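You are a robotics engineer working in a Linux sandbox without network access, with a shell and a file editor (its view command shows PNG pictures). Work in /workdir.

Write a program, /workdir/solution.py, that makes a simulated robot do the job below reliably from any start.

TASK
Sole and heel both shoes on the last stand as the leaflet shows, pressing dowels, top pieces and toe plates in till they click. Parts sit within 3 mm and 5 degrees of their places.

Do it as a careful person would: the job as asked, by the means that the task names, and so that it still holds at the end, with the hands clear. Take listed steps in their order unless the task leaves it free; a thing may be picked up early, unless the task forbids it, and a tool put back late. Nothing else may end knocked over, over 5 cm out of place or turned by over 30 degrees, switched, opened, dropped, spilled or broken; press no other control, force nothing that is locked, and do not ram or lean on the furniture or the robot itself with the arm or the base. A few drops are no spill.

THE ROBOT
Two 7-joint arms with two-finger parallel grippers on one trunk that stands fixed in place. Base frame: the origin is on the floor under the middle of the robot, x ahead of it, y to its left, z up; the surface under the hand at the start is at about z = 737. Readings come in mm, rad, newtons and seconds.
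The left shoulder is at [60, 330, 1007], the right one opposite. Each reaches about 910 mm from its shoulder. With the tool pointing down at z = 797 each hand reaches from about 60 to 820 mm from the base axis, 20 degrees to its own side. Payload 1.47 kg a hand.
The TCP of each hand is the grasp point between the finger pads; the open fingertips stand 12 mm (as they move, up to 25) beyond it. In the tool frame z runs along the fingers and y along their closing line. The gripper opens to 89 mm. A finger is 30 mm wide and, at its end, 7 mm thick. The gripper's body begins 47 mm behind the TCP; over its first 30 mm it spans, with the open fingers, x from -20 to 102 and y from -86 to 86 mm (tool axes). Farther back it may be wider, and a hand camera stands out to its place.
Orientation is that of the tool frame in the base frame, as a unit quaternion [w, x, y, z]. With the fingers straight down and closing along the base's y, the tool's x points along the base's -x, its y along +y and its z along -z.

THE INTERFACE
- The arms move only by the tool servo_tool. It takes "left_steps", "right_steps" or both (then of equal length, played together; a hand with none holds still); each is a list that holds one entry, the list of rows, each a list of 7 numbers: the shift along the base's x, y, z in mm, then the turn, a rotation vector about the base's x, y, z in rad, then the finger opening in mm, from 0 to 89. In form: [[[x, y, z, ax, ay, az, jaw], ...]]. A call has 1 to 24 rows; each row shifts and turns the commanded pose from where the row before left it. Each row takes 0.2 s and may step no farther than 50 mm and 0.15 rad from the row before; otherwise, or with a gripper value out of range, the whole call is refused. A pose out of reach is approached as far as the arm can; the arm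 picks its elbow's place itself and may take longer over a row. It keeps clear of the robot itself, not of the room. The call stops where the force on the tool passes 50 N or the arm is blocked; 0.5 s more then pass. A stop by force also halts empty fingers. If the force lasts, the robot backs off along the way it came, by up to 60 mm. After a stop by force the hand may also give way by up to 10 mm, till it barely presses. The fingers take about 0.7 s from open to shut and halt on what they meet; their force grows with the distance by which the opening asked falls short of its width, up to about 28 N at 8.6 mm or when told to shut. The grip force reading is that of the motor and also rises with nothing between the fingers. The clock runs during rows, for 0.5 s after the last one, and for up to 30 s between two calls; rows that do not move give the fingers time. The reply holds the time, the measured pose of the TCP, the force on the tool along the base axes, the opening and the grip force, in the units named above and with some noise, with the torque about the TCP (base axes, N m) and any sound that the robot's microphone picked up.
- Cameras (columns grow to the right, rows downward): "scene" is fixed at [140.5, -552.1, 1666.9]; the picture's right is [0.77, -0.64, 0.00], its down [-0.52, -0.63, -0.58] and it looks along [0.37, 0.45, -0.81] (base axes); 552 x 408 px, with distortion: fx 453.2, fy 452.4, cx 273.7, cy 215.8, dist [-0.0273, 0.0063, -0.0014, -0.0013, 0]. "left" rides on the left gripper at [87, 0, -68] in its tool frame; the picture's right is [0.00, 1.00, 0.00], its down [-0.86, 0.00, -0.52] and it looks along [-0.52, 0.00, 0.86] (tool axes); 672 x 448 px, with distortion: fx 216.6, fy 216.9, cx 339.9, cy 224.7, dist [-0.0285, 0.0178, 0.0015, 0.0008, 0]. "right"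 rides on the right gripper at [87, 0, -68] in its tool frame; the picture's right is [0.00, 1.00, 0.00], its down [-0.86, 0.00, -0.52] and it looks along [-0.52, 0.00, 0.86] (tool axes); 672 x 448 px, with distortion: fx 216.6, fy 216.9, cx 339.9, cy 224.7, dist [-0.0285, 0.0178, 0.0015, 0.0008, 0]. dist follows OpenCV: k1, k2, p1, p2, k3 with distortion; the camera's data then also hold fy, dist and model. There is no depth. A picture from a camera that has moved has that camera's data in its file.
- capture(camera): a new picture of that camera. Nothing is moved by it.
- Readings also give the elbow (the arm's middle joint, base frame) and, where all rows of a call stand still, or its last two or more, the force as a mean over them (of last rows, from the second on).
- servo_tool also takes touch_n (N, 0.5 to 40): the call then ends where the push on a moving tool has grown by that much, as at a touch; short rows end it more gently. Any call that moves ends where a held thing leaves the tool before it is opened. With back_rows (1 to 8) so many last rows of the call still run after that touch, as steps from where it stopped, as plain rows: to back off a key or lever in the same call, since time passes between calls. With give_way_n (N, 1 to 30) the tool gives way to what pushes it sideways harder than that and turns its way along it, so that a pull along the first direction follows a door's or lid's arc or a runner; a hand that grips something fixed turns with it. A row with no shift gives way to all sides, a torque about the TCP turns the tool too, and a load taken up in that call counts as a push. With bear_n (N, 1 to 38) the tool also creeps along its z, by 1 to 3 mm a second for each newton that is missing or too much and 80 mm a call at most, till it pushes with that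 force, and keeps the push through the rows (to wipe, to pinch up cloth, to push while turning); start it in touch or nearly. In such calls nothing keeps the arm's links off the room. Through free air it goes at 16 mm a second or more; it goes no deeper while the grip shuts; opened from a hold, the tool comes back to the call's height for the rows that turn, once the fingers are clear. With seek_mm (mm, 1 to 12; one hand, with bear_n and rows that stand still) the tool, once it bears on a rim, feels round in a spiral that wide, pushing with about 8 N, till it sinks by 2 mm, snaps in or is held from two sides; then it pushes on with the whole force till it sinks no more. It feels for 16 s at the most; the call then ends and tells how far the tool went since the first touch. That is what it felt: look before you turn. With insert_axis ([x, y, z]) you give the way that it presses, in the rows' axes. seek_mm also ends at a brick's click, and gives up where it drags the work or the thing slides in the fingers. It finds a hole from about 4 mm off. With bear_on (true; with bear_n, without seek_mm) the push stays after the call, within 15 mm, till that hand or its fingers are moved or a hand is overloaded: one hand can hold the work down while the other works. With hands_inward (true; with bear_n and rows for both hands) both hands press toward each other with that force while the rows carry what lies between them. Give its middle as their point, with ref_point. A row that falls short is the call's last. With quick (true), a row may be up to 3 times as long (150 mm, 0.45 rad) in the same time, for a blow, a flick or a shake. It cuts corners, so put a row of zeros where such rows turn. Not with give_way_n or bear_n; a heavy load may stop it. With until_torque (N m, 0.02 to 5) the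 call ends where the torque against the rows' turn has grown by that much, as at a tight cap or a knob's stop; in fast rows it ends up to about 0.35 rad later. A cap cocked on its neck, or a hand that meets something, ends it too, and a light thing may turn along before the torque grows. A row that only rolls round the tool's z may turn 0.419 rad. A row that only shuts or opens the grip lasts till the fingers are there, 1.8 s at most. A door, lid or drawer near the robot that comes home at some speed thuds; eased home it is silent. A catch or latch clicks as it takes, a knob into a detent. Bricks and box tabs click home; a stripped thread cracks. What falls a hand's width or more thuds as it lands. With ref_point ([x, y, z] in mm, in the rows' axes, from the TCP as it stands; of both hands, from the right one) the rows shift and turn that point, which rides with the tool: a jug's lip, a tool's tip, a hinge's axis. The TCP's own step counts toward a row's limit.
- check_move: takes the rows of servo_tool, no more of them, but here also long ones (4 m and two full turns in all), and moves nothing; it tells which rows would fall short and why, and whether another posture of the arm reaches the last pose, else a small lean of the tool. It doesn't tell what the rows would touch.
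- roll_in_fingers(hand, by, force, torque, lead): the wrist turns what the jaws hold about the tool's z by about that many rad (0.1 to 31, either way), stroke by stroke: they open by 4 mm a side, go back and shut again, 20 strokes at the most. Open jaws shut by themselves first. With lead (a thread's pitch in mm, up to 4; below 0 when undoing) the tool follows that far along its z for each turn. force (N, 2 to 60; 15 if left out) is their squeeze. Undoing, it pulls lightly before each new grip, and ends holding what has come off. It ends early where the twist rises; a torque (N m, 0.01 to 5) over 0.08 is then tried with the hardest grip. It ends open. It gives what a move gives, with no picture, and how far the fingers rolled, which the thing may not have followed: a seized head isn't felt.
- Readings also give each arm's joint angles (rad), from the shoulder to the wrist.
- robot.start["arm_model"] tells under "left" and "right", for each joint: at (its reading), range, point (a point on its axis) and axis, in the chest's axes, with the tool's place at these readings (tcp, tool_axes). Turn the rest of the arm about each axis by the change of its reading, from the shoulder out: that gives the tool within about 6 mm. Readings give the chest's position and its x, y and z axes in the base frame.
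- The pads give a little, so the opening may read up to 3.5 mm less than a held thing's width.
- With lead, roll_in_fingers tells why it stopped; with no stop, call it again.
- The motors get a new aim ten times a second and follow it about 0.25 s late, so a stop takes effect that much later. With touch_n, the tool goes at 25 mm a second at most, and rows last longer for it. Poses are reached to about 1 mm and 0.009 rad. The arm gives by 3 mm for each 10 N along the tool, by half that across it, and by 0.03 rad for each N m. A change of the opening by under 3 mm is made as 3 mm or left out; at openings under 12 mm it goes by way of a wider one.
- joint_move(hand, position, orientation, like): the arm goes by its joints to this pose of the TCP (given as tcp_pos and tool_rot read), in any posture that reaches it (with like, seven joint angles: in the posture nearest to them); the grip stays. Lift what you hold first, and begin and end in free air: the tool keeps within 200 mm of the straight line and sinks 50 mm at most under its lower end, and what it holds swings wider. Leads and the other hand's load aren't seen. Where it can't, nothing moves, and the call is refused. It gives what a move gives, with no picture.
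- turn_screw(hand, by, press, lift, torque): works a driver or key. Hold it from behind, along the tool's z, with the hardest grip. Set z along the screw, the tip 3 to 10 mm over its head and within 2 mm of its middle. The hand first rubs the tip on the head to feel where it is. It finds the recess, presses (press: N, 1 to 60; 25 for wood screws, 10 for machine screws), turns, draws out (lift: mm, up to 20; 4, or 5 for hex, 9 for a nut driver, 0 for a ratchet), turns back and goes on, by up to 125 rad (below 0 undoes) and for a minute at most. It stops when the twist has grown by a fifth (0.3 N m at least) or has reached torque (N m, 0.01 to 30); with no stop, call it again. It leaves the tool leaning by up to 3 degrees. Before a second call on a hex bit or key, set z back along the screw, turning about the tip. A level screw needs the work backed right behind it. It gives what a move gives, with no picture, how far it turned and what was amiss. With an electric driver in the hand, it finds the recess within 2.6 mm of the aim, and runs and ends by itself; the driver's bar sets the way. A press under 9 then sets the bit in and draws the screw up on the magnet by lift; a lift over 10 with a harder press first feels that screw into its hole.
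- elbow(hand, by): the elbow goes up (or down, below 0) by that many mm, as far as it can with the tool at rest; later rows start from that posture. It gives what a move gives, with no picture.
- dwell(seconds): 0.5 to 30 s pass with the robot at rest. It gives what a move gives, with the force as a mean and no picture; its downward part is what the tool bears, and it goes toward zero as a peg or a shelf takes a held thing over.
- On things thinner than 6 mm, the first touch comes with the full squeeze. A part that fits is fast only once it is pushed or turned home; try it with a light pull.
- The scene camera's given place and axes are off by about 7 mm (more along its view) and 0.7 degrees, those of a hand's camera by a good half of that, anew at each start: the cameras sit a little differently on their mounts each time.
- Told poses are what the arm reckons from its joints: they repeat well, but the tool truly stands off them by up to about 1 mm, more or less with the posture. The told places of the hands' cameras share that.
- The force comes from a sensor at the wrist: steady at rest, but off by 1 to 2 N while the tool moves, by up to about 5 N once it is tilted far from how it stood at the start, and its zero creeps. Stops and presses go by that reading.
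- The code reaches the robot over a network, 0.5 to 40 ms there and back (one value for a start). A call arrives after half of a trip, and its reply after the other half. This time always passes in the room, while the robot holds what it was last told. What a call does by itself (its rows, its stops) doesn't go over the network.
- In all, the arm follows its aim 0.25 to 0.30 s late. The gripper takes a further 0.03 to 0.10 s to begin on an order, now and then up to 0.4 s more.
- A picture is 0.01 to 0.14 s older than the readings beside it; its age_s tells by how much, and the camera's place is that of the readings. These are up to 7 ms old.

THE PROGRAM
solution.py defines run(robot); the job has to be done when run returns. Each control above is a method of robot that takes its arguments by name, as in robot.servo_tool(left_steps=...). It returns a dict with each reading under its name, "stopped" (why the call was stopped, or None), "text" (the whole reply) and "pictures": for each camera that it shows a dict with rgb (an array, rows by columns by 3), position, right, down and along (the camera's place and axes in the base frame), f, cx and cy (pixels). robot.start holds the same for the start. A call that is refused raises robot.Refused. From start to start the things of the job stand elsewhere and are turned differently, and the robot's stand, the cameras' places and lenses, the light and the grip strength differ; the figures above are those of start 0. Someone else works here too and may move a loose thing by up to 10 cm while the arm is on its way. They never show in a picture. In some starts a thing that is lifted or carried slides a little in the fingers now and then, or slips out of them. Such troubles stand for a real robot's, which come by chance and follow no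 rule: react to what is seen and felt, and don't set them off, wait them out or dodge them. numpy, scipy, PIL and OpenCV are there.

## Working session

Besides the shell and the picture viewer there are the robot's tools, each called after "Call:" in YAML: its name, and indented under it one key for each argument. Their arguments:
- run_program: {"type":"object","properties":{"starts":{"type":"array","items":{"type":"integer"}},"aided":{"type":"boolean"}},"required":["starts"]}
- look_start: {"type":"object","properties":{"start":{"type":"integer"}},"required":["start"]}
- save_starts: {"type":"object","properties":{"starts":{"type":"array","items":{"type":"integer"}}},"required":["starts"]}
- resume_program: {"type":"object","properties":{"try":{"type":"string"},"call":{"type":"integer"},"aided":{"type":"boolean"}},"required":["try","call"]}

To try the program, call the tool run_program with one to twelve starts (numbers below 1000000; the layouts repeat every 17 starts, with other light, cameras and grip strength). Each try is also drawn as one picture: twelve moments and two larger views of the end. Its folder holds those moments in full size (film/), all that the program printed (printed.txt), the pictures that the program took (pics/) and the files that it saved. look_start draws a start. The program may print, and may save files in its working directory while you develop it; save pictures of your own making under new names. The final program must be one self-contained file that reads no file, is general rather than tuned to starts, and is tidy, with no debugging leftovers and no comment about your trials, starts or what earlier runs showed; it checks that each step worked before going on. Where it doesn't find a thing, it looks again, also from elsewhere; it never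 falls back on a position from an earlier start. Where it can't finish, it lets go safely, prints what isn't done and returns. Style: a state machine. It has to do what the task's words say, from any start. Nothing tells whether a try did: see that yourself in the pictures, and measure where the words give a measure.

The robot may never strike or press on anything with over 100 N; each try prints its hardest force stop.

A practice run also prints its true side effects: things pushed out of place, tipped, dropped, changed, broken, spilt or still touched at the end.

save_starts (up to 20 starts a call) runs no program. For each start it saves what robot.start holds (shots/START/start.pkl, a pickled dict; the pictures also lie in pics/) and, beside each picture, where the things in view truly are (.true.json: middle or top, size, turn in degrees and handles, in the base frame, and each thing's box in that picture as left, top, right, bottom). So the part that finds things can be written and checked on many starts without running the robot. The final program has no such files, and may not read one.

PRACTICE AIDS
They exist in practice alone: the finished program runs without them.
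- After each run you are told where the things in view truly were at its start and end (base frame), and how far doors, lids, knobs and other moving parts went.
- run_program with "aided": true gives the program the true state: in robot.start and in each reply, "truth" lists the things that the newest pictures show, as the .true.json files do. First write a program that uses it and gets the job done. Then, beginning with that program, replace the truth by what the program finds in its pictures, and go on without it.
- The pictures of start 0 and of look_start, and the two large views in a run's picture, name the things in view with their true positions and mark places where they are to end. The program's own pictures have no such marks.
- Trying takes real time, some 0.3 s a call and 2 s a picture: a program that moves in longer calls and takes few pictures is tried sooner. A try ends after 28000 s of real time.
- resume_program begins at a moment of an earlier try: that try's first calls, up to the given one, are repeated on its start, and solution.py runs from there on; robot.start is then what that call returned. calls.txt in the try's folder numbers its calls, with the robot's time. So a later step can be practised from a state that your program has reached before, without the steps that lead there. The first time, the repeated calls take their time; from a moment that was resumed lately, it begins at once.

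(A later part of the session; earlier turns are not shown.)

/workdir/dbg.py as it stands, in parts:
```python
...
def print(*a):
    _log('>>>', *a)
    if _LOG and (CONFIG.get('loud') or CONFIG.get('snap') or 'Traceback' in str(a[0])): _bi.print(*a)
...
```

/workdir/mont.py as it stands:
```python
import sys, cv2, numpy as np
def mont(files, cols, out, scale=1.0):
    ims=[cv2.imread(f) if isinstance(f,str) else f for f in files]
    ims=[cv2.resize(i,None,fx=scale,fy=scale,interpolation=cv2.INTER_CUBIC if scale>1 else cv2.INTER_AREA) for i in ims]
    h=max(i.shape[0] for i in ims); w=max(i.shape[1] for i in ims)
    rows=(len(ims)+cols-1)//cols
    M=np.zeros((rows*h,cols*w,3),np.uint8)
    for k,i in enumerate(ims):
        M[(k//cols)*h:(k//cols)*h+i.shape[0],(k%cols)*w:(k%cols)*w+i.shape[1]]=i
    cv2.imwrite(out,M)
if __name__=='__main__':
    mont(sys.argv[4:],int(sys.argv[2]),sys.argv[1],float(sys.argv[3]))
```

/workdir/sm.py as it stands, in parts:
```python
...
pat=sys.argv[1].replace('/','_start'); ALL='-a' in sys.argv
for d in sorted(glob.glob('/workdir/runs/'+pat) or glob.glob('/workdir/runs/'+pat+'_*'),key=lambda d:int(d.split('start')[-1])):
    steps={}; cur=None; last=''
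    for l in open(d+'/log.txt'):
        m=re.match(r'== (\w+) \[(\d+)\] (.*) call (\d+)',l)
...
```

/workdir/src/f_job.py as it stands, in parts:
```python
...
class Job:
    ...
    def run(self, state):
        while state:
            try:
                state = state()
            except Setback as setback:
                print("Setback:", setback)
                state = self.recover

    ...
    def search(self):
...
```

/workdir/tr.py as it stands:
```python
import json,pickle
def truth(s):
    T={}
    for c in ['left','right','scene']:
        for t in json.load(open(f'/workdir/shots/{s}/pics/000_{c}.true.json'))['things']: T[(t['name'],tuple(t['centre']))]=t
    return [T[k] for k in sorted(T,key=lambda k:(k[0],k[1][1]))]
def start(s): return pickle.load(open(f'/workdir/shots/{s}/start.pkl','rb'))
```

Call:
run_program:
  starts: [2,3,4,9,12,15,16,1]

```text
start 2: the program ran to its end; ended at 1996 s after 854 calls; force stops 1, the hardest at 53 N; side effects: pressed on wallx+ with the arm or base; picture: runs/036_start2/film.png
truly, at the start (base frame, mm): steel shank middle [447.0, -523.0, 763.0], turned 8.0 degrees; cork filler middle [505.0, -451.0, 763.0], turned 8.0 degrees; leather sole middle [477.0, -266.0, 771.0], turned 8.0 degrees; dark heel lift middle [390.0, -379.0, 764.0], turned 8.0 degrees; pale heel lift middle [588.0, -351.0, 764.0], turned 8.0 degrees; dark heel lift middle [489.0, -365.0, 764.0], turned 8.0 degrees; steel shank middle [416.0, 408.0, 763.0], turned 10.0 degrees; cork filler middle [493.0, 358.0, 763.0], turned 10.0 degrees; leather sole middle [524.0, 174.0, 771.0], turned 10.0 degrees; dark heel lift middle [406.0, 254.0, 764.0], turned 10.0 degrees; pale heel lift middle [603.0, 289.0,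 764.0], turned 10.0 degrees; dark heel lift middle [505.0, 272.0, 764.0], turned 10.0 degrees; heel dowel middle [538.0, -508.0, 772.0], turned 8.0 degrees; heel dowel middle [583.0, -502.0, 772.0], turned 8.0 degrees; rubber top piece middle [403.0, -466.0, 765.0], turned 8.0 degrees; toe plate middle [633.0, -524.0, 748.0], turned -65.0 degrees
truly, at the end (base frame, mm): steel shank middle [460.0, -396.0, 754.0], turned -1.0 degrees; leather sole middle [477.0, -266.0, 771.0], turned 8.0 degrees; dark heel lift middle [390.0, -379.0, 764.0], turned 8.0 degrees; pale heel lift middle [588.0, -351.0, 764.0], turned 8.0 degrees; dark heel lift middle [489.0, -366.0, 764.0], turned 9.0 degrees; cork filler middle [560.0, 22.0, 882.0], turned 9.0 degrees; leather sole middle [523.0, 175.0, 771.0], turned 11.0 degrees; dark heel lift middle [406.0, 254.0, 764.0], turned 10.0 degrees; pale heel lift middle [603.0, 289.0, 764.0], turned 10.0 degrees; dark heel lift middle [505.0, 272.0, 764.0], turned 10.0 degrees; heel dowel middle [441.0, 9.0, 871.0], turned -66.0 degrees; heel dowel middle [400.0, -107.0, 874.0], turned 77.0 degrees; rubber top piece middle [403.0, -466.0, 765.0], turned 8.0 degrees; toe plate middle [633.0, -524.0, 748.0], turned -65.0 degrees; heel dowel middle [429.0, -105.0, 874.0], turned -74.0 degrees; heel dowel middle [396.0, 13.0, 874.0], turned 18.0 degrees

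start 3: the program ran to its end; ended at 1663 s after 852 calls; force stops 0; side effects: none; picture: runs/036_start3/film.png
truly, at the start (base frame, mm): steel shank middle [497.0, -411.0, 768.0], turned 8.0 degrees; cork filler middle [555.0, -340.0, 768.0], turned 8.0 degrees; leather sole middle [527.0, -155.0, 776.0], turned 8.0 degrees; dark heel lift middle [441.0, -268.0, 769.0], turned 8.0 degrees; pale heel lift middle [639.0, -240.0, 769.0], turned 8.0 degrees; dark heel lift middle [540.0, -254.0, 769.0], turned 8.0 degrees; steel shank middle [419.0, 462.0, 768.0], turned 20.0 degrees; cork filler middle [504.0, 426.0, 768.0], turned 20.0 degrees; leather sole middle [567.0, 250.0, 776.0], turned 20.0 degrees; dark heel lift middle [437.0, 309.0, 769.0], turned 20.0 degrees; pale heel lift middle [625.0, 378.0, 769.0], turned 20.0 degrees; dark heel lift middle [531.0, 343.0, 769.0], turned 20.0 degrees; heel dowel middle [589.0, -397.0, 777.0], turned 8.0 degrees; heel dowel middle [633.0, -390.0, 777.0], turned 8.0 degrees; rubber top piece middle [453.0, -355.0, 770.0], turned 8.0 degrees; toe plate middle [444.0, -495.0, 756.0], turned 111.0 degrees
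truly, at the end (base frame, mm): steel shank middle [495.0, -36.0, 877.0], turned 7.0 degrees; cork filler middle [564.0, -152.0, 788.0], turned 5.0 degrees; leather sole middle [527.0, -155.0, 776.0], turned 8.0 degrees; dark heel lift middle [441.0, -268.0, 769.0], turned 8.0 degrees; pale heel lift middle [639.0, -240.0, 769.0], turned 8.0 degrees; dark heel lift middle [540.0, -254.0, 769.0], turned 8.0 degrees; steel shank middle [482.0, 82.0, 877.0], turned 6.0 degrees; cork filler middle [556.0, 91.0, 885.0], turned 7.0 degrees; leather sole middle [567.0, 250.0, 776.0], turned 20.0 degrees; dark heel lift middle [437.0, 309.0, 769.0], turned 20.0 degrees; pale heel lift middle [625.0, 378.0, 769.0], turned 20.0 degrees; dark heel lift middle [531.0, 343.0, 769.0], turned 20.0 degrees; heel dowel middle [410.0, -47.0, 879.0], turned 56.0 degrees; heel dowel middle [425.0, -162.0, 775.0], turned -90.0 degrees; rubber top piece middle [452.0, -355.0, 770.0], turned 8.0 degrees; toe plate middle [444.0, -495.0, 756.0], turned 111.0 degrees

start 4: the program ran to its end; ended at 1729 s after 571 calls; force stops 0; side effects: none; picture: runs/036_start4/film.png
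truly, at the start (base frame, mm): steel shank middle [409.0, -442.0, 750.0], turned -7.0 degrees; cork filler middle [484.0, -387.0, 750.0], turned -7.0 degrees; leather sole middle [503.0, -201.0, 758.0], turned -7.0 degrees; dark heel lift middle [391.0, -289.0, 751.0], turned -7.0 degrees; pale heel lift middle [590.0, -312.0, 751.0], turned -7.0 degrees; dark heel lift middle [490.0, -301.0, 751.0], turned -7.0 degrees; steel shank middle [511.0, 400.0, 750.0], turned -18.0 degrees; cork filler middle [556.0, 320.0, 750.0], turned -18.0 degrees; leather sole middle [497.0, 142.0, 758.0], turned -18.0 degrees; dark heel lift middle [431.0, 268.0, 751.0], turned -18.0 degrees; pale heel lift middle [621.0, 208.0, 751.0], turned -18.0 degrees; dark heel lift middle [526.0, 238.0, 751.0], turned -18.0 degrees; heel dowel middle [501.0, -451.0, 759.0], turned -7.0 degrees; heel dowel middle [546.0, -456.0, 759.0], turned -7.0 degrees; rubber top piece middle [381.0, -376.0, 752.0], turned -7.0 degrees; toe plate middle [423.0, -528.0, 738.0], turned -116.0 degrees
truly, at the end (base frame, mm): steel shank middle [487.0, 34.0, 859.0], turned 2.0 degrees; cork filler middle [566.0, -83.0, 867.0], turned 1.0 degrees; leather sole middle [503.0, -201.0, 758.0], turned -7.0 degrees; dark heel lift middle [390.0, -306.0, 750.0], turned 3.0 degrees; pale heel lift middle [590.0, -312.0, 751.0], turned -7.0 degrees; dark heel lift middle [490.0, -301.0, 751.0], turned -7.0 degrees; steel shank middle [490.0, -86.0, 859.0], turned 2.0 degrees; cork filler middle [563.0, 36.0, 867.0], turned 1.0 degrees; leather sole middle [497.0, 142.0, 758.0], turned -18.0 degrees; dark heel lift middle [431.0, 268.0, 751.0], turned -18.0 degrees; pale heel lift middle [621.0, 208.0, 751.0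], turned -18.0 degrees; dark heel lift middle [526.0, 238.0, 751.0], turned -18.0 degrees; heel dowel middle [435.0, -2.0, 746.0], turned -91.0 degrees; rubber top piece middle [381.0, -376.0, 752.0], turned -7.0 degrees; toe plate middle [423.0, -528.0, 738.0], turned -116.0 degrees; heel dowel middle [404.0, -88.0, 861.0], turned -77.0 degrees

start 9: the program ran to its end; ended at 1738 s after 855 calls; force stops 0; side effects: none; picture: runs/036_start9/film.png
truly, at the start (base frame, mm): steel shank middle [457.0, -362.0, 762.0], turned -7.0 degrees; cork filler middle [532.0, -308.0, 762.0], turned -7.0 degrees; leather sole middle [553.0, -122.0, 770.0], turned -7.0 degrees; dark heel lift middle [440.0, -209.0, 763.0], turned -7.0 degrees; pale heel lift middle [638.0, -234.0, 763.0], turned -7.0 degrees; dark heel lift middle [539.0, -221.0, 763.0], turned -7.0 degrees; steel shank middle [675.0, 456.0, 762.0], turned -23.0 degrees; cork filler middle [712.0, 372.0, 762.0], turned -23.0 degrees; leather sole middle [637.0, 201.0, 770.0], turned -23.0 degrees; dark heel lift middle [583.0, 332.0, 763.0], turned -23.0 degrees; pale heel lift middle [767.0, 254.0, 763.0], turned -23.0 degrees; dark heel lift middle [675.0, 293.0, 763.0], turned -23.0 degrees; heel dowel middle [549.0, -372.0, 771.0], turned -7.0 degrees; heel dowel middle [594.0, -377.0, 771.0], turned -7.0 degrees; rubber top piece middle [429.0, -296.0, 765.0], turned -7.0 degrees; toe plate middle [546.0, -466.0, 750.0], turned -5.0 degrees
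truly, at the end (base frame, mm): steel shank middle [555.0, -15.0, 871.0], turned -5.0 degrees; cork filler middle [630.0, -21.0, 879.0], turned -5.0 degrees; leather sole middle [553.0, -122.0, 770.0], turned -7.0 degrees; dark heel lift middle [440.0, -209.0, 763.0], turned -7.0 degrees; pale heel lift middle [639.0, -234.0, 763.0], turned -7.0 degrees; dark heel lift middle [539.0, -221.0, 763.0], turned -7.0 degrees; steel shank middle [564.0, 104.0, 871.0], turned -4.0 degrees; cork filler middle [660.0, 138.0, 762.0], turned -28.0 degrees; leather sole middle [638.0, 202.0, 770.0], turned -24.0 degrees; dark heel lift middle [583.0, 333.0, 763.0], turned -23.0 degrees; pale heel lift middle [767.0, 255.0, 763.0], turned -23.0 degrees; dark heel lift middle [675.0, 294.0, 763.0], turned -23.0 degrees; heel dowel middle [463.0, 110.0, 758.0], turned -16.0 degrees; heel dowel middle [468.0, -9.0, 873.0], turned 12.0 degrees; rubber top piece middle [429.0, -296.0, 765.0], turned -7.0 degrees; toe plate middle [546.0, -466.0, 750.0], turned -5.0 degrees

start 12: the program ran to its end; ended at 2017 s after 857 calls; force stops 1, the hardest at 52 N; side effects: none; picture: runs/036_start12/film.png
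truly, at the start (base frame, mm): steel shank middle [358.0, -574.0, 759.0], turned -2.0 degrees; cork filler middle [428.0, -514.0, 759.0], turned -2.0 degrees; leather sole middle [434.0, -327.0, 767.0], turned -2.0 degrees; dark heel lift middle [328.0, -423.0, 760.0], turned -2.0 degrees; pale heel lift middle [528.0, -431.0, 760.0], turned -2.0 degrees; dark heel lift middle [428.0, -427.0, 760.0], turned -2.0 degrees; steel shank middle [474.0, 323.0, 759.0], turned -6.0 degrees; cork filler middle [534.0, 253.0, 759.0], turned -6.0 degrees; leather sole middle [512.0, 68.0, 767.0], turned -6.0 degrees; dark heel lift middle [422.0, 178.0, 760.0], turned -6.0 degrees; pale heel lift middle [621.0, 157.0, 760.0], turned -6.0 degrees; dark heel lift middle [521.0, 168.0, 760.0], turned -6.0 degrees; heel dowel middle [451.0, -576.0, 768.0], turned -2.0 degrees; heel dowel middle [496.0, -578.0, 768.0], turned -2.0 degrees; rubber top piece middle [325.0, -511.0, 762.0], turned -2.0 degrees; toe plate middle [474.0, -635.0, 747.0], turned -30.0 degrees
truly, at the end (base frame, mm): steel shank middle [461.0, -56.0, 870.0], turned -7.0 degrees; cork filler middle [538.0, -184.0, 876.0], turned -4.0 degrees; leather sole middle [434.0, -327.0, 767.0], turned -2.0 degrees; dark heel lift middle [328.0, -423.0, 760.0], turned -2.0 degrees; pale heel lift middle [528.0, -431.0, 760.0], turned -2.0 degrees; dark heel lift middle [428.0, -427.0, 760.0], turned -2.0 degrees; steel shank middle [463.0, -178.0, 868.0], turned -3.0 degrees; cork filler middle [547.0, -63.0, 876.0], turned -4.0 degrees; leather sole middle [512.0, 68.0, 767.0], turned -6.0 degrees; dark heel lift middle [422.0, 178.0, 760.0], turned -6.0 degrees; pale heel lift middle [621.0, 157.0, 760.0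], turned -6.0 degrees; dark heel lift middle [521.0, 168.0, 760.0], turned -6.0 degrees; heel dowel middle [310.0, -249.0, 743.0], turned 51.0 degrees; heel dowel middle [377.0, -172.0, 870.0], turned 50.0 degrees; rubber top piece middle [325.0, -511.0, 762.0], turned -2.0 degrees; toe plate middle [474.0, -635.0, 747.0], turned -30.0 degrees

start 15: the program ran to its end; ended at 1883 s after 853 calls; force stops 0; side effects: none; picture: runs/036_start15/film.png
truly, at the start (base frame, mm): steel shank middle [401.0, -321.0, 766.0], turned 0.0 degrees; cork filler middle [469.0, -258.0, 766.0], turned 0.0 degrees; leather sole middle [468.0, -71.0, 774.0], turned 0.0 degrees; dark heel lift middle [366.0, -170.0, 767.0], turned 0.0 degrees; pale heel lift middle [566.0, -172.0, 767.0], turned 0.0 degrees; dark heel lift middle [466.0, -171.0, 767.0], turned 0.0 degrees; steel shank middle [458.0, 524.0, 766.0], turned 0.0 degrees; cork filler middle [526.0, 461.0, 766.0], turned 0.0 degrees; leather sole middle [525.0, 274.0, 774.0], turned 0.0 degrees; dark heel lift middle [423.0, 374.0, 767.0], turned 0.0 degrees; pale heel lift middle [623.0, 375.0, 767.0], turned 0.0 degrees; dark heel lift middle [523.0, 374.0, 767.0], turned 0.0 degrees; heel dowel middle [494.0, -319.0, 775.0], turned 0.0 degrees; heel dowel middle [539.0, -320.0, 775.0], turned 0.0 degrees; rubber top piece middle [366.0, -258.0, 768.0], turned 0.0 degrees; toe plate middle [286.0, -101.0, 754.0], turned -155.0 degrees
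truly, at the end (base frame, mm): steel shank middle [462.0, 156.0, 875.0], turned 179.0 degrees; leather sole middle [468.0, -71.0, 774.0], turned 0.0 degrees; dark heel lift middle [357.0, -191.0, 765.0], turned 22.0 degrees; pale heel lift middle [566.0, -172.0, 767.0], turned 0.0 degrees; dark heel lift middle [467.0, -170.0, 767.0], turned 0.0 degrees; cork filler middle [539.0, 155.0, 883.0], turned -1.0 degrees; leather sole middle [526.0, 275.0, 774.0], turned 0.0 degrees; dark heel lift middle [425.0, 375.0, 767.0], turned 0.0 degrees; pale heel lift middle [625.0, 375.0, 767.0], turned 0.0 degrees; dark heel lift middle [525.0, 375.0, 767.0], turned 0.0 degrees; heel dowel middle [405.0, -95.0, 759.0], turned -57.0 degrees; rubber top piece middle [366.0, -258.0, 768.0], turned 0.0 degrees; toe plate middle [286.0, -101.0, 754.0], turned -155.0 degrees; heel dowel middle [377.0, 156.0, 877.0], turned -77.0 degrees; rubber top piece middle [425.0, 463.0, 768.0], turned 0.0 degrees; toe plate middle [643.0, 542.0, 754.0], turned 172.0 degrees

start 16: the program ran to its end; ended at 2035 s after 862 calls; force stops 0; side effects: none; picture: runs/036_start16/film.png
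truly, at the start (base frame, mm): steel shank middle [377.0, -506.0, 760.0], turned -1.0 degrees; cork filler middle [446.0, -445.0, 760.0], turned -1.0 degrees; leather sole middle [448.0, -258.0, 769.0], turned -1.0 degrees; dark heel lift middle [345.0, -356.0, 762.0], turned -1.0 degrees; pale heel lift middle [545.0, -361.0, 762.0], turned -1.0 degrees; dark heel lift middle [445.0, -358.0, 762.0], turned -1.0 degrees; steel shank middle [484.0, 384.0, 760.0], turned -12.0 degrees; cork filler middle [537.0, 309.0, 760.0], turned -12.0 degrees; leather sole middle [628.0, -34.0, 746.0], turned -16.0 degrees; dark heel lift middle [419.0, 245.0, 762.0], turned -12.0 degrees; pale heel lift middle [615.0, 205.0, 762.0], turned -12.0 degrees; dark heel lift middle [517.0, 225.0, 762.0], turned -12.0 degrees; heel dowel middle [470.0, -507.0, 770.0], turned -1.0 degrees; heel dowel middle [515.0, -508.0, 770.0], turned -1.0 degrees; rubber top piece middle [343.0, -444.0, 763.0], turned -1.0 degrees; toe plate middle [329.0, -582.0, 749.0], turned -113.0 degrees
truly, at the end (base frame, mm):

start 1: the program ran to its end; ended at 1915 s after 852 calls; force stops 0; side effects: none; picture: runs/036_start1/film.png
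truly, at the start (base frame, mm): steel shank middle [345.0, -327.0, 763.0], turned 2.0 degrees; cork filler middle [410.0, -261.0, 763.0], turned 2.0 degrees; leather sole middle [402.0, -75.0, 771.0], turned 2.0 degrees; dark heel lift middle [304.0, -178.0, 764.0], turned 2.0 degrees; pale heel lift middle [504.0, -172.0, 764.0], turned 2.0 degrees; dark heel lift middle [404.0, -175.0, 764.0], turned 2.0 degrees; steel shank middle [390.0, 509.0, 763.0], turned 4.0 degrees; cork filler middle [461.0, 451.0, 763.0], turned 4.0 degrees; leather sole middle [668.0, 162.0, 749.0], turned 52.0 degrees; dark heel lift middle [364.0, 357.0, 764.0], turned 4.0 degrees; pale heel lift middle [563.0, 371.0, 764.0], turned 4.0 degrees; dark heel lift middle [464.0, 364.0, 764.0], turned 4.0 degrees; heel dowel middle [437.0, -322.0, 772.0], turned 2.0 degrees; heel dowel middle [482.0, -320.0, 772.0], turned 2.0 degrees; rubber top piece middle [307.0, -266.0, 765.0], turned 2.0 degrees; toe plate middle [361.0, -417.0, 751.0], turned -152.0 degrees
truly, at the end (base frame, mm): steel shank middle [401.0, 145.0, 872.0], turned 2.0 degrees; cork filler middle [482.0, 30.0, 880.0], turned 2.0 degrees; leather sole middle [402.0, -74.0, 771.0], turned 2.0 degrees; dark heel lift middle [301.0, -177.0, 764.0], turned -1.0 degrees; pale heel lift middle [504.0, -172.0, 764.0], turned 2.0 degrees; dark heel lift middle [405.0, -177.0, 764.0], turned 3.0 degrees; steel shank middle [406.0, 26.0, 872.0], turned 3.0 degrees; cork filler middle [476.0, 149.0, 880.0], turned 3.0 degrees; leather sole middle [668.0, 162.0, 749.0], turned 52.0 degrees; dark heel lift middle [364.0, 357.0, 764.0], turned 4.0 degrees; pale heel lift middle [563.0, 371.0, 764.0], turned 4.0 degrees;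 dark heel lift middle [464.0, 364.0, 764.0], turned 4.0 degrees; heel dowel middle [413.0, -238.0, 756.0], turned 70.0 degrees; rubber top piece middle [307.0, -266.0, 765.0], turned 2.0 degrees; toe plate middle [361.0, -417.0, 751.0], turned -152.0 degrees; heel dowel middle [343.0, 10.0, 871.0], turned 100.0 degrees
```

```bash
cd /workdir; ./sm.py 036 330 | sed 's/THUD | //g; s/Setback: dropped | //g; s/Setback: /S:/g'
```

```text
# 036_start1 L1 calls 852 pics 222 real 2005 steps 5
  0 shank R #0: | DROP [45. -234. 24.] | SEARCH | HOLD l 95 14 (0, 0, 0, 0) | slid [-2.4 -0.1 -0.0] [0.0 1.3 -0.8] | sh 4.2 | seen 0.83 [-0.6 -0.2 -0.2] [0.0 -0.0 -0.5] | before 0.0
  1 shank L #89: | HOLD r 149 67 (0, 0, 0, 0) via set down | S:the grip has missed | SEARCH | S:there is no way to take the shank | SEARCH | S:there is no way to take the shank | SEARCH | S:there is no way to take the shank | SEARCH | S:there is no way to take the shank | SEARCH | HOLD r 169 66 (0,
  2 cork filler L #230: | DROP [163. 359. -21.] | SEARCH | sh 4.4 | seen 0.92 [-0.0 1.4 2.7] [0.3 -0.0 -0.0] | before -0.5
  3 cork filler R #269: | DROP [75. -346. 33.] | SEARCH | slid [0.0 -0.5 -0.6] [-0.1 -0.0 0.5] | sh 4.2 | seen 0.96 [0.1 0.1 -0.7] [-0.1 -0.0 -0.4] | before -0.1
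  4 dowel R #308: | DROP [94. -288. -30.] | SEARCH | sh 3.9 | before 5.5 | pressed 1 26 -1.2
  5 dowel R #352: | DROP [30. -60. 35.] | SEARCHx10 | HOLD l 142 8 (0, 180, -56, 0) | S:the dowel is not where it was | HOLD l 148 8 (0, 0, -32, 0) | S:the dowel is not where it was | SEARCHx15 | HOLD l 145 8 (0, 180, 32, 0) | S:the dowel is not where it was | SEARCHx41 | HOLD l 90 8 (0, 0, 0,
# 036_start2 L2 calls 854 pics 219 real 2051 steps 7
  0 shank R #0: | DROP [55. -307. 24.] | SEARCH | HOLD l 99 14 (0, 0, 0, 0) | slid [-1.1 -0.1 -0.8] [0.3 1.0 -1.0] | sh 3.5 | seen 0.95 [-1.4 0.0 -1.1] [-0.0 -0.0 0.3] | before -0.0
  1 shank L #82: | S:there is no way to take the shank | SEARCH | S:there is no way to take the shank | SEARCH | S:there is no way to take the shank | SEARCH | S:there is no way to take the shank | SEARCH | S:there is no way to take the shank | SEARCH | S:there is no way to take the shank | 
  2 cork filler L #129: | DROP [150. 137. 33.] | SEARCHx3 | HOLD l 164 52 (0, 0, 32, 0) | tight | slid [-0.9 -0.2 -1.3] [-0.0 -2.5 -1.8] | sh 2.1 | seen 0.66 [2.9 -0.3 1.6] [0.1 -0.0 -0.5] | before 1.3 | rubbed 0.4
  3 cork filler R #186: | DROP [162. -60. 33.] | SEARCHx33 | GIVE_U | GIVE UP
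  4 dowel R #430: | DROP [100. -294. -23.] | SEARCH | wiggle 8.1 | sh 5.4 | before 6.1 | pressed 1 38 -0.4
  5 dowel R #474: | DROP [74. -244. -10.] | SEARCH | HOLD l 97 8 (0, 0, 0, 0) | sh 5.2 | before 5.4 | pressed 1 38 -1.0
  6 dowel L #520: | DROP [97. 301. -23.] | SEARCH | HOLD l 147 8 (0, 180, 32, 0) | sh 6.8 | before 5.8 | pressed 1 26 -1.5
  7 dowel L #565: | HOLD r 127 8 (0, 0, 0, 0) via set down | SEARCH | HOLD l 143 8 (0, 180, 32, 0) | DROP [30. 60. 36.] | SEARCHx7 | S:the arm was blocked (forearm on something outside); the comma | SEARCHx7 | S:the arm was blocked (forearm on something outside); the comma | SEARCHx4 | S:the a
# 036_start3 L3 calls 852 pics 233 real 1419 steps 5
  0 shank R #0: | DROP [52. -358. 24.] | SEARCH | sh 3.1 | seen 0.96 [-1.5 -0.1 -1.2] [0.0 -0.1 0.3] | before -0.5
  1 shank L #82: | DROP [74. 327. 24.] | SEARCH | HOLD l 106 67 (0, 0, 0, 0) via set down | SEARCH | slid [-2.7 -0.3 0.0] [0.0 1.1 -0.4] | sh 4.0 | seen 0.89 [-0.3 -0.4 -0.2] [0.0 -0.0 -0.5] | before -0.0
  2 cork filler L #142: | DROP [162. 59. 32.] | SEARCH | sh 4.7 | seen 0.95 [-0.7 -0.0 0.9] [-0.0 -0.1 -0.0] | before -0.1
  3 cork filler R #186: | DROP [146. -157. 33.] | SEARCHx32 | GIVE_U | GIVE UP
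  4 dowel R #415: | DROP [50. -160. 9.] | SEARCHx32 | sh 6.8 | before 5.7 | pressed 1 26 -0.3
  5 dowel R #662: | SEARCHx27 | SEARCH
# 036_start4 L4 calls 571 pics 137 real 2549 steps 8
  0 shank R #0: | S:the grip has missed | SEARCH | DROP [9. -362. 24.] | SEARCH | HOLD l 94 14 (0, 0, 0, 0) | sh 4.0 | seen 0.96 [-1.3 -0.3 -1.1] [0. -0.0 -0.0] | before -0.1
  1 shank L #102: | HOLD r 123 66 (0, 0, 0, 0) via set down | SEARCH | DROP [129. 61. 38.] | SEARCH | sh 4.1 | seen 0.94 [0.2 -0.1 0.5] [0.0 0.0 -0.2] | before -0.3
  2 cork filler L #160: | DROP [161. 61. 34.] | SEARCH | sh 4.5 | seen 0.89 [0.8 0.3 0.9] [-0. 0.1 -0.5] | before -0.7
  3 cork filler R #196: | DROP [71. -361. 33.] | SEARCH | sh 5.0 | seen 0.95 [-0.1 0.5 -0.8] [-0.3 0.0 -0.7] | before -0.3
  4 dowel R #236: | DROP [30. -188. 1.] | SEARCH | S:the held thing left the tool; the commanded pose is now the m | SEARCH | wiggle 9.1 | sh 5.8 | before 6.3 | pressed 1 38 -2.0
  5 dowel R #306: | DROP [36. -42. 62.] | SEARCHx8 | HOLD l 205 8 (0, 0, -48, 0) | S:the dowel is not where it was | HOLD l 160 8 (0, 180, 32, 0) | sh 3.8 | before 6.3 | pressed 1 26 -1.5
  6 dowel L #404: | HOLD r 183 8 (0, 0, -32, 0) | tight | DROP [3. -0. 58.] | SEARCH | S:there is no way to take the dowel | SEARCH | HOLD l 162 8 (0, 180, 32, 0) | S:the dowel is not where it was | SEARCHx3 | S:there is no way to take the dowel | SEARCHx2 | HOLD l 151 8 (0, 0, -40, 0) 
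  7 dowel L #523: | SEARCH | S:there is no way to take the dowel | SEARCH | HOLD l 142 8 (0, 180, 32, 0) | S:the dowel is not where it was | S:there is no way to take the dowel | SEARCH | S:there is no way to take the dowel | SEARCH | S:there is no way to take the dowel | SEARCH | S:there is
# 036_start9 L9 calls 855 pics 240 real 1624 steps 6
  0 shank R #0: | DROP [16. -415. -25.] | SEARCH | sh 4.2 | seen 0.96 [-0.8 0.0 -0.8] [0.0 -0.0 -0.3] | before -0.0
  1 shank L #80: | DROP [109. 168. 25.] | SEARCHx2 | sh 4.3 | seen 0.94 [-1.1 -0.2 -0.8] [-0.0 -0.0 0.6] | before -0.1
  2 cork filler L #124: | DROP [169. 96. 33.] | SEARCHx33 | GIVE_U | GIVE UP
  3 cork filler R #345: | DROP [86. -353. 33.] | SEARCH | sh 4.3 | seen 0.94 [0.0 0.9 -1.2] [-0.3 0.0 -0.4] | before -1.0
  4 dowel R #381: | DROP [92. -362. -50.] | SEARCH | wiggle 8.6 | sh 5.3 | before 5.8 | pressed 1 38 -1.7
  5 dowel R #429: | DROP [237. 386. 61.] | SEARCH | HOLD l 94 8 (0, 180, -8, 0) | sh 5.8 | before 5.9 | pressed 1 26 -1.5
  6 dowel L #473: | HOLD r 170 8 (0, 180, 32, 0) | DROP [0. 60. 36.] | SEARCHx2 | HOLD l 83 8 (0, 180, 0, 0) via set down | SEARCHx14 | HOLD r 156 8 (0, 180, 48, 0) | S:the dowel is not where it was | SEARCHx30 | HOLD l 142 8 (0, 180, 32, 0) | S:the dowel is not where it was | SEARCHx9 | SEARCH
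# 036_start12 L12 calls 857 pics 211 real 1829 steps 5
  0 shank R #0: | tight | DROP [77. -97. 25.] | SEARCHx2 | HOLD l 97 14 (0, 0, 0, 0) | sh 4.3 | seen 0.95 [-1.4 -0.1 -1.1] [0.0 -0.1 -0.0] | before -0.3
  1 shank L #88: | HOLD r 124 14 (0, 180, -32, 0) | S:the shank is not where it was | HOLD r 132 14 (0, 0, 32, 0) | S:the shank is not where it was | SEARCHx6 | HOLD l 141 14 (0, 0, -16, 0) | S:the shank is not where it was | HOLD r 146 14 (0, 0, 32, 0) | S:the shank is not where it was | HOLD l 149 66 (0
  2 cork filler L #369: | DROP [127. 375. 7.] | SEARCH | slid [0.1 0.2 -0.8] [-0.0 -0.4 0.7] | sh 4.7 | seen 0.95 [0.9 -0. 0.8] [-0.0 0.0 -0.3] | before -0.1
  3 cork filler R #410: | DROP [152. -98. 33.] | SEARCHx2 | HOLD r 117 62 (0, 180, -40, 0) | S:the fingers do not get round the part | HOLD r 153 62 (0, 180, -48, 0) | tight | tight | sh 4.3 | seen 0.89 [-0.8 -0.5 1.3] [0. 0.0 0.7] | before -0.3
  4 dowel R #462: | DROP [28. -169. 8.] | SEARCHx2 | wiggle 9.5 | sh 6.1 | before 6.5 | pressed 1 38 0.1
  5 dowel R #513: | HOLD l 92 8 (0, 0, 0, 0) | DROP [30. -60. 36.] | SEARCHx7 | tight | SEARCH | HOLD l 170 8 (0, 180, 32, 0) | S:the dowel is not where it was | SEARCHx6 | S:the dowel is not where it was | SEARCHx10 | tight | SEARCH | tight | S:the arm was blocked (forearm on something outsid
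# 036_start15 L15 calls 853 pics 237 real 2073 steps 7
  0 shank R #0: | DROP [52. -256. 24.] | SEARCH | HOLD l 94 14 (0, 0, 0, 0) | sh 4.1 | seen 0.96 [-1.3 0.3 -1.1] [0.0 0. -0.0] | before -0.1
  1 shank L #88: | HOLD r 184 66 (0, 0, 0, 0) via set down | S:the held thing left the tool; the commanded pose is now the m | SEARCH | HOLD l 146 14 (0, 0, 16, 0) | tight | DROP [38. -293. 49.] | SEARCH | HOLD l 153 14 (0, 180, 16, 0) | tight | sh 4.3 | seen 0.96 [-1.2 0.2 -1.2] [0.0 -0.1 -0.0] | before -0
  2 cork filler L #162: | DROP [150. 309. 34.] | SEARCH | sh 4.7 | seen 0.88 [-0.3 -0.1 0.7] [-0.0 0.0 -0.5] | before -0.9
  3 cork filler R #202: | DROP [124. -225. 33.] | SEARCH | sh 4.8 | seen 0.95 [-0.0 0.4 -0.8] [-0.3 -0. -0.3] | before -0.4
  4 dowel R #243: | DROP [135. -351. -45.] | SEARCHx2 | S:the dowel is not where it was | SEARCHx4 | sh 5.0 | before 5.4 | pressed 1 26 -0.2
  5 dowel R #310: | DROP [76. -185. -3.] | SEARCHx6 | wiggle 8.7 | sh 4.8 | before 5.7 | pressed 1 38 -1.8
  6 dowel L #381: | DROP [156. 322. -35.] | SEARCH | HOLD l 144 8 (0, 180, 32, 0) | sh 5.2 | before 4.7 | pressed 1 26 -1.8
  7 dowel L #432: | S:there is no way to take the dowel | SEARCHx13 | HOLD l 131 8 (0, 180, 32, 0) | S:the dowel is not where it was | SEARCHx11 | S:there is no way to take the dowel | SEARCHx11 | S:there is no way to take the dowel | SEARCHx11 | S:there is no way to take the dowel | SEARCHx15 | HO
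# 036_start16 L16 calls 862 pics 261 real 2153 steps 4
  0 shank R #0: | DROP [50. -316. 24.] | SEARCHx2 | HOLD l 101 14 (0, 0, 0, 0) | S:the held thing left the tool; the commanded pose is now the m | HOLD r 120 14 (0, 180, 40, 0) | tight | S:the shank is not where it was | SEARCHx3 | HOLD r 108 67 (0, 0, 0, 0) via set down | S:the 
  1 shank L #270: | HOLD r 99 66 (0, 0, 0, 0) via set down | S:the grip has missed | SEARCHx7 | S:the arm was blocked (forearm on something outside); the comma | SEARCHx3 | S:there is no way to take the shank | SEARCHx6 | HOLD r 118 66 (0, 0, 0, 0) via set down | S:the grip has missed | SEARCH | S:
  2 cork filler L #579: | S:the cork filler is not where it was | SEARCHx4 | HOLD r 138 52 (0, 0, 0, 0) via set down | tight | S:the cork filler is not where it was | SEARCHx5 | HOLD l 237 70 (0, 0, 0, 0) via set down | tight | S:the cork filler is not where it was | SEARCH | tight | SEARCHx8 | HOLD l 95 62 (0, 
  3 cork filler R #770: | HOLD r 112 62 (0, 180, -32, 0) | tight | S:the cork filler is not where it was | SEARCHx2 | HOLD r 118 62 (0, 0, -16, 0) | S:the grip has missed | SEARCHx5 | HOLD l 99 62 (0, 0, 0, 0) | DROP [164. -3. 57.] | SEARCH | sh 5.3 | seen 0.89 [0.4 -0.4 1.5] [0.0 -0.0 0.1] | before 
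```

```bash
cd /workdir && cat > dv.py <<'E'
#!/usr/bin/env python3
# dv.py run/start step : views and locates after the drop in this step
import sys,re,glob
d=glob.glob('/workdir/runs/'+sys.argv[1].replace('/','_start'))[0]; k=sys.argv[2]; n=int(sys.argv[3]) if len(sys.argv)>3 else 8; on=False; out=[]
for l in open(d+'/log.txt'):
    m=re.match(r'== (\w+) \[(\d+)\].*call (\d+)',l)
    if m: on=m[2]==k; call=m[3]
    elif on and re.search(r'locate|DROP|Setback|  fit |plan ',l) and 'dropped' not in l:
        l=re.sub(r'\s+',' ',l).replace('[ ','[').replace(' ]',']'); l=re.sub(r'(\d)\.\d+(?=[ \]])',r'\1',re.sub(r'q0\.(\d\d)',r'q\1',l)); l=re.sub(r' d \[.*| \d\.\ds| put .*','',l)
        out.append(f'#{call}'+l[:120])
print('\n'.join(out[:n]))
E
chmod +x dv.py; ./dv.py 036/2 3; ./dv.py 036/3 3; ./dv.py 036/9 2; ./dv.py 036/3 4;  ./dv.py 036/2 7 16
```

```text
#188 plan right cost 67 w62 (False, 0, 0, 0) pick [505 -453 781] yaw -82 tilt 180
#188 fit cork filler v[53] q95 s1 [344 -472 763] yaw 7 tilt 0
#188 fit cork filler v[53, 54] q97 s1 [344 -472 764] yaw 7 tilt 0
#188 fit cork filler v[53, 54] q97 s1 [344 -472 765] yaw 7 tilt 0
#199>>> DROP [162. -60. 33.] 
#203 locate cork filler v[55, 56] 
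#203 locate dowel v[55, 56] 
#207 locate cork filler v[57, 58] 
#189 plan right cost 66 w62 (False, 180, 0, 0) pick [555 -342 786] yaw 98 tilt 180
#189 fit cork filler v[43] q96 s1 [394 -359 770] yaw 6 tilt 0
#189 fit cork filler v[43, 44] q96 s1 [395 -359 770] yaw 7 tilt 0
#189 fit cork filler v[43, 44] q96 s1 [395 -359 770] yaw 7 tilt 0
#197>>> DROP [146. -157. 33.] 
#201 locate cork filler v[45, 46] 
#205 locate cork filler v[47, 48] 
#209 locate cork filler v[49, 50] 
#124 plan left cost 52 w62 (False, 180, 0, 0) pick [713 376 779] yaw 67 tilt 180
#124 fit cork filler v[33] q97 s1 [562 435 763] yaw -22 tilt 0
#124 fit cork filler v[33, 34] q98 s1 [563 435 763] yaw -22 tilt 0
#124 fit cork filler v[33, 34] q98 s1 [563 435 764] yaw -22 tilt 0
#133>>> DROP [169. 96. 33.] 
#137 locate cork filler v[35, 36] 
#141 locate cork filler v[37, 38] 
#145 locate cork filler v[39, 40] 
#415 plan right cost 62 w8 (False, 0, 0, 0) pick [633 -389 805] yaw -1 tilt 180
#415 fit dowel v[109] q93 s0 [633 -389 776] yaw -1 tilt 0
#415 fit dowel v[109, 110] q96 s0 [633 -390 777] yaw -0 tilt 0
#415 fit dowel v[109, 110] q95 s0 [633 -390 777] yaw 0 tilt 0
#425>>> DROP [50. -160. 9.] 
#429 locate dowel v[111, 112] 
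#433 locate dowel v[113, 114] 
#437 locate dowel v[115, 116] [588 -396 776] yaw -1 tilt 0 
#567 plan right cost 127 w8 (False, 0, 0, 0) pick [447 -323 776] yaw -4 tilt 179
#567 fit dowel v[142] q95 s1 [459 -323 755] yaw 89 tilt 90
#567 fit dowel v[142, 143] q94 s1 [459 -324 756] yaw 89 tilt 90
#580 locate dowel v[144, 145] [560 20 888] yaw 121 tilt 90 
#587 plan left cost 143 w8 (False, 180, 32, 0) pick [548 11 912] yaw -151 tilt 147
#587 fit dowel v[146] q83 s1 [563 22 887] yaw -57 tilt 89
#587 fit dowel v[146, 147] q77 s1 [560 21 888] yaw -141 tilt 92
#595>>> DROP [30. 60. 36.] 
#599 locate dowel v[148, 149] 
#603 locate dowel v[150, 151] 
#611 locate dowel v[152, 153] 
#617 locate dowel v[154, 155] 
#625 locate dowel v[156, 157] 
#630 locate dowel v[158, 159] 
#636>>> Setback: stopped in row 13 (left hand): the arm was blocked (forearm on something outside); the commanded pose is no
#642 locate dowel v[161, 162] 
```

```bash
cd /workdir && python3 off.py 3 0.8 036/2:55- 57- 036/3:45- 47- 036/9:35- 37- 036/3:111- 113- 036/2:148-
```

```text
(no output)
```

View /workdir/v/a.png

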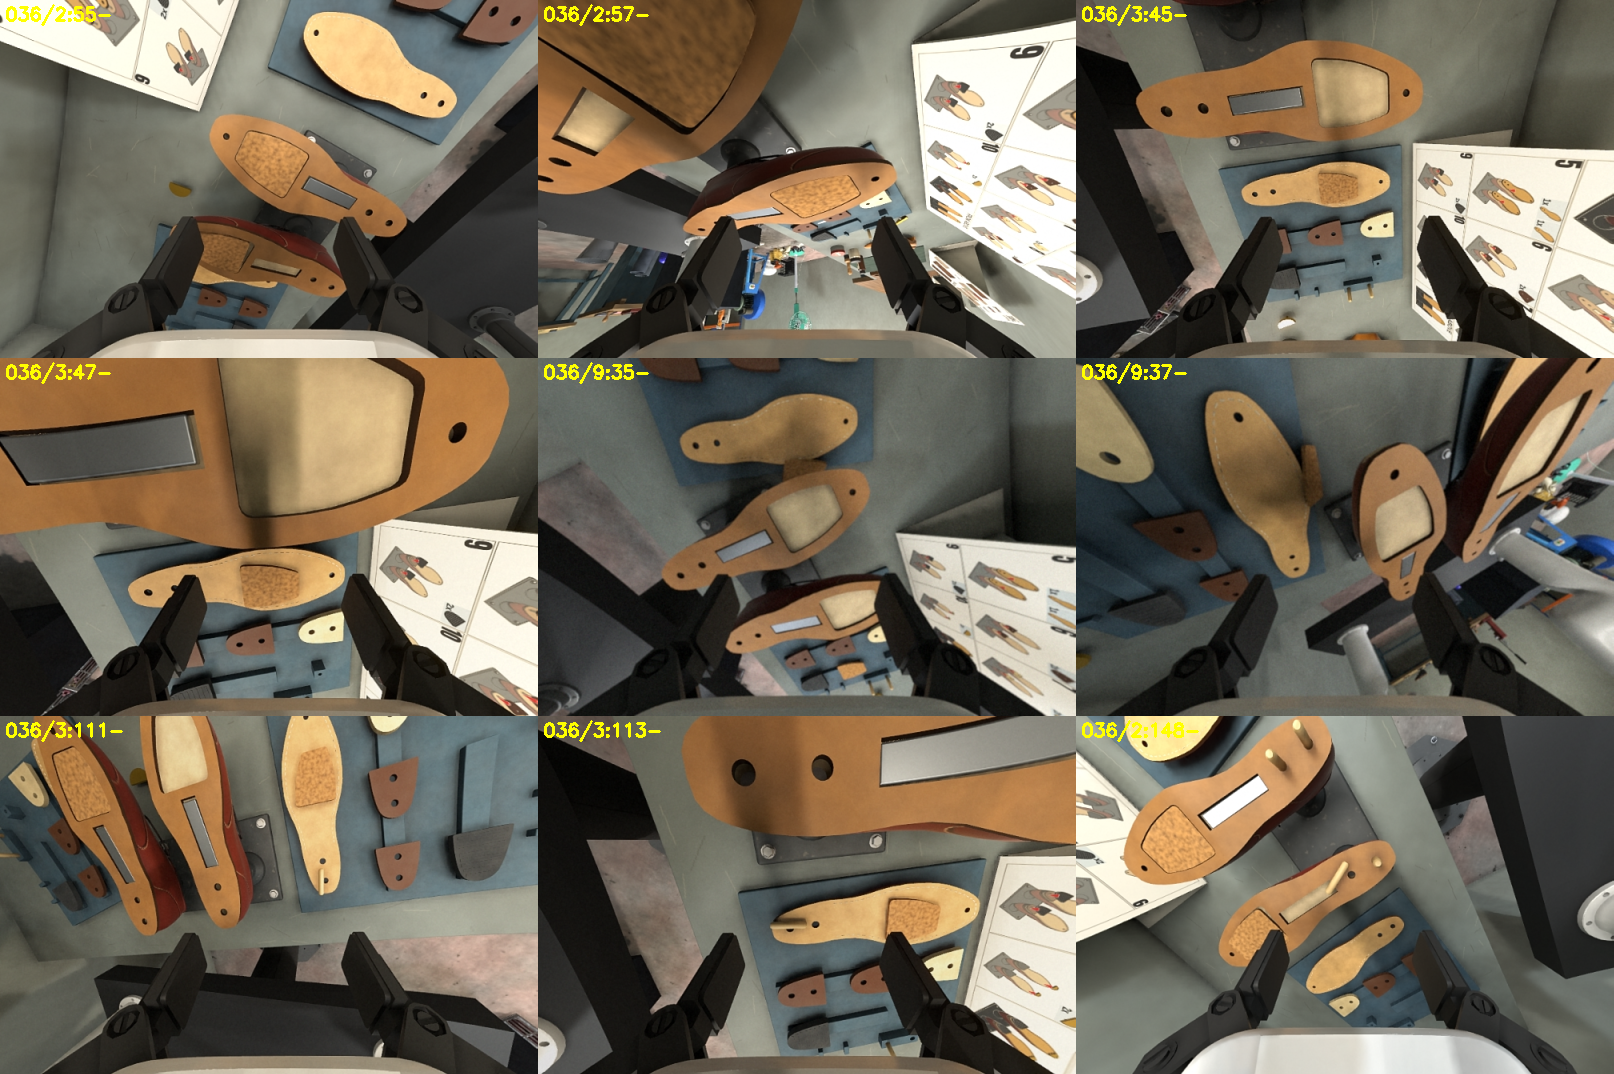

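```bash
cd /workdir && for c in "1 5" "4 5" "4 6" "9 6" "12 5" "15 4" "15 5" "15 7"; do set -- $c; echo "-- $c"; ./dv.py 036/$1 $2 200 | awk '/DROP/{f=1} f||/no way/' | grep -v "locate [a-z ]* v\[[0-9, ]*\] $" | head -7 | cut -c1-110; done
```

```text
-- 1 5
#362>>> DROP [30. -60. 35.] 
#382 locate dowel v[87, 88] [413 -236 757] yaw -109 tilt 90 
#391 locate dowel v[89, 90] [414 -237 757] yaw -111 tilt 90 
#396 locate dowel v[91, 92] [526 515 770] yaw 1 tilt 0 
#406 locate dowel v[93, 94] [413 -236 757] yaw 70 tilt 90 
#412 locate dowel v[95, 96] [413 -237 757] yaw 67 tilt 90 
#421 locate dowel v[99, 100] [527 126 875] yaw 76 tilt 89 [523 79 877] yaw 37 tilt 90 
-- 4 5
#314>>> DROP [36. -42. 62.] 
#319 locate dowel v[68, 69] [422 -258 741] yaw -13 tilt 90 [491 -259 744] yaw -51 tilt 90 
#337 locate dowel v[74, 75] [491 -259 743] yaw -50 tilt 90 [422 -256 744] yaw -13 tilt 90 
#344 locate dowel v[76, 77] [491 -259 743] yaw 126 tilt 90 [422 -256 743] yaw -12 tilt 90 [403 -89 860] yaw -1
#361 locate dowel v[82, 83] [725 49 734] yaw 17 tilt 90 [593 -10 864] yaw -106 tilt 87 
#369 plan left cost 205 w8 (False, 0, -48, 0) pick [574 -13 887] yaw -24 tilt 132
#369 fit dowel v[84] q00 s1 [593 -10 864] yaw -91 tilt 87
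-- 4 6
#415>>> DROP [3. -0. 58.] 
#420 locate dowel v[90, 91] [435 -2 745] yaw -90 tilt 90 
#427>>> Setback: there is no way to take the dowel 
#427 locate dowel v[92, 93] [435 -2 745] yaw -90 tilt 90 [429 180 753] yaw 69 tilt 90 
#435 plan left cost 162 w8 (False, 180, 32, 0) pick [444 177 778] yaw -10 tilt 148
#435 fit dowel v[94] q56 s0 [431 184 752] yaw -161 tilt 89
#435>>> Setback: the dowel is not where it was 
-- 9 6
#484>>> DROP [0. 60. 36.] 
#496 locate dowel v[127, 128] [463 111 758] yaw -14 tilt 90 
#506 plan left cost 83 w8 (False, 180, 0, 0) pick [717 429 776] yaw -10 tilt 175
#506 fit dowel v[129] q94 s1 [705 430 754] yaw 82 tilt 89
#506 fit dowel v[129, 130] q88 s1 [705 429 755] yaw 91 tilt 88
#597 locate dowel v[157, 158] [687 56 875] yaw 17 tilt 91 
#604 plan right cost 156 w8 (False, 180, 48, 0) pick [699 26 883] yaw 122 tilt 138
-- 12 5
#526>>> DROP [30. -60. 36.] 
#531 locate dowel v[112, 113] [308 -250 740] yaw -47 tilt 90 [377 -173 866] yaw 0 tilt 0 
#540 locate dowel v[114, 115] [310 -250 741] yaw -129 tilt 90 
#546 locate dowel v[116, 117] [309 -249 743] yaw 50 tilt 90 
#553 locate dowel v[118, 119] [309 -249 743] yaw 50 tilt 90 
#557 locate dowel v[120, 121] [565 311. 767] yaw 0 tilt 0 
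#572 locate dowel v[124, 125] [582 -121 872] yaw -69 tilt 90 
-- 15 4
#251>>> DROP [135. -351. -45.] 
#254 locate dowel v[53, 54] [493 -319 775] yaw 3 tilt 0 
#259 locate dowel v[55, 56] [494 -319 773] yaw 2 tilt 0 [522 -287 763] yaw 0 tilt 0 
#263 plan right cost 65 w8 (False, 180, 0, 0) pick [522 -287 792] yaw 0 tilt 180
#263 fit dowel v[57] q65 s0 [521 -286 764] yaw -179 tilt 0
#263 fit dowel v[57, 58] q72 s0 [521 -286 767] yaw -178 tilt 4
#263 fit dowel v[57, 58] q57 s1 [522 -286 770] yaw -178 tilt 0
-- 15 5
#319>>> DROP [76. -185. -3.] 
#332 locate dowel v[76, 77] [493 -319 773] yaw -1 tilt 0 
#336 locate dowel v[78, 79] [493 -320 773] yaw -0 tilt 0 
#341 locate dowel v[80, 81] [493 -318 775] yaw -1 tilt 0 
#345 locate dowel v[82, 83] [404 -95 760] yaw 124 tilt 90 
#350 plan right cost 67 w8 (False, 180, 0, 0) pick [493 -319 804] yaw -1 tilt 180
#350 fit dowel v[84] q93 s0 [493 -320 775] yaw 178 tilt 0
-- 15 7
#432>>> Setback: there is no way to take the dowel 
#581>>> Setback: there is no way to take the dowel 
#643>>> Setback: there is no way to take the dowel 
#705>>> Setback: there is no way to take the dowel 
```

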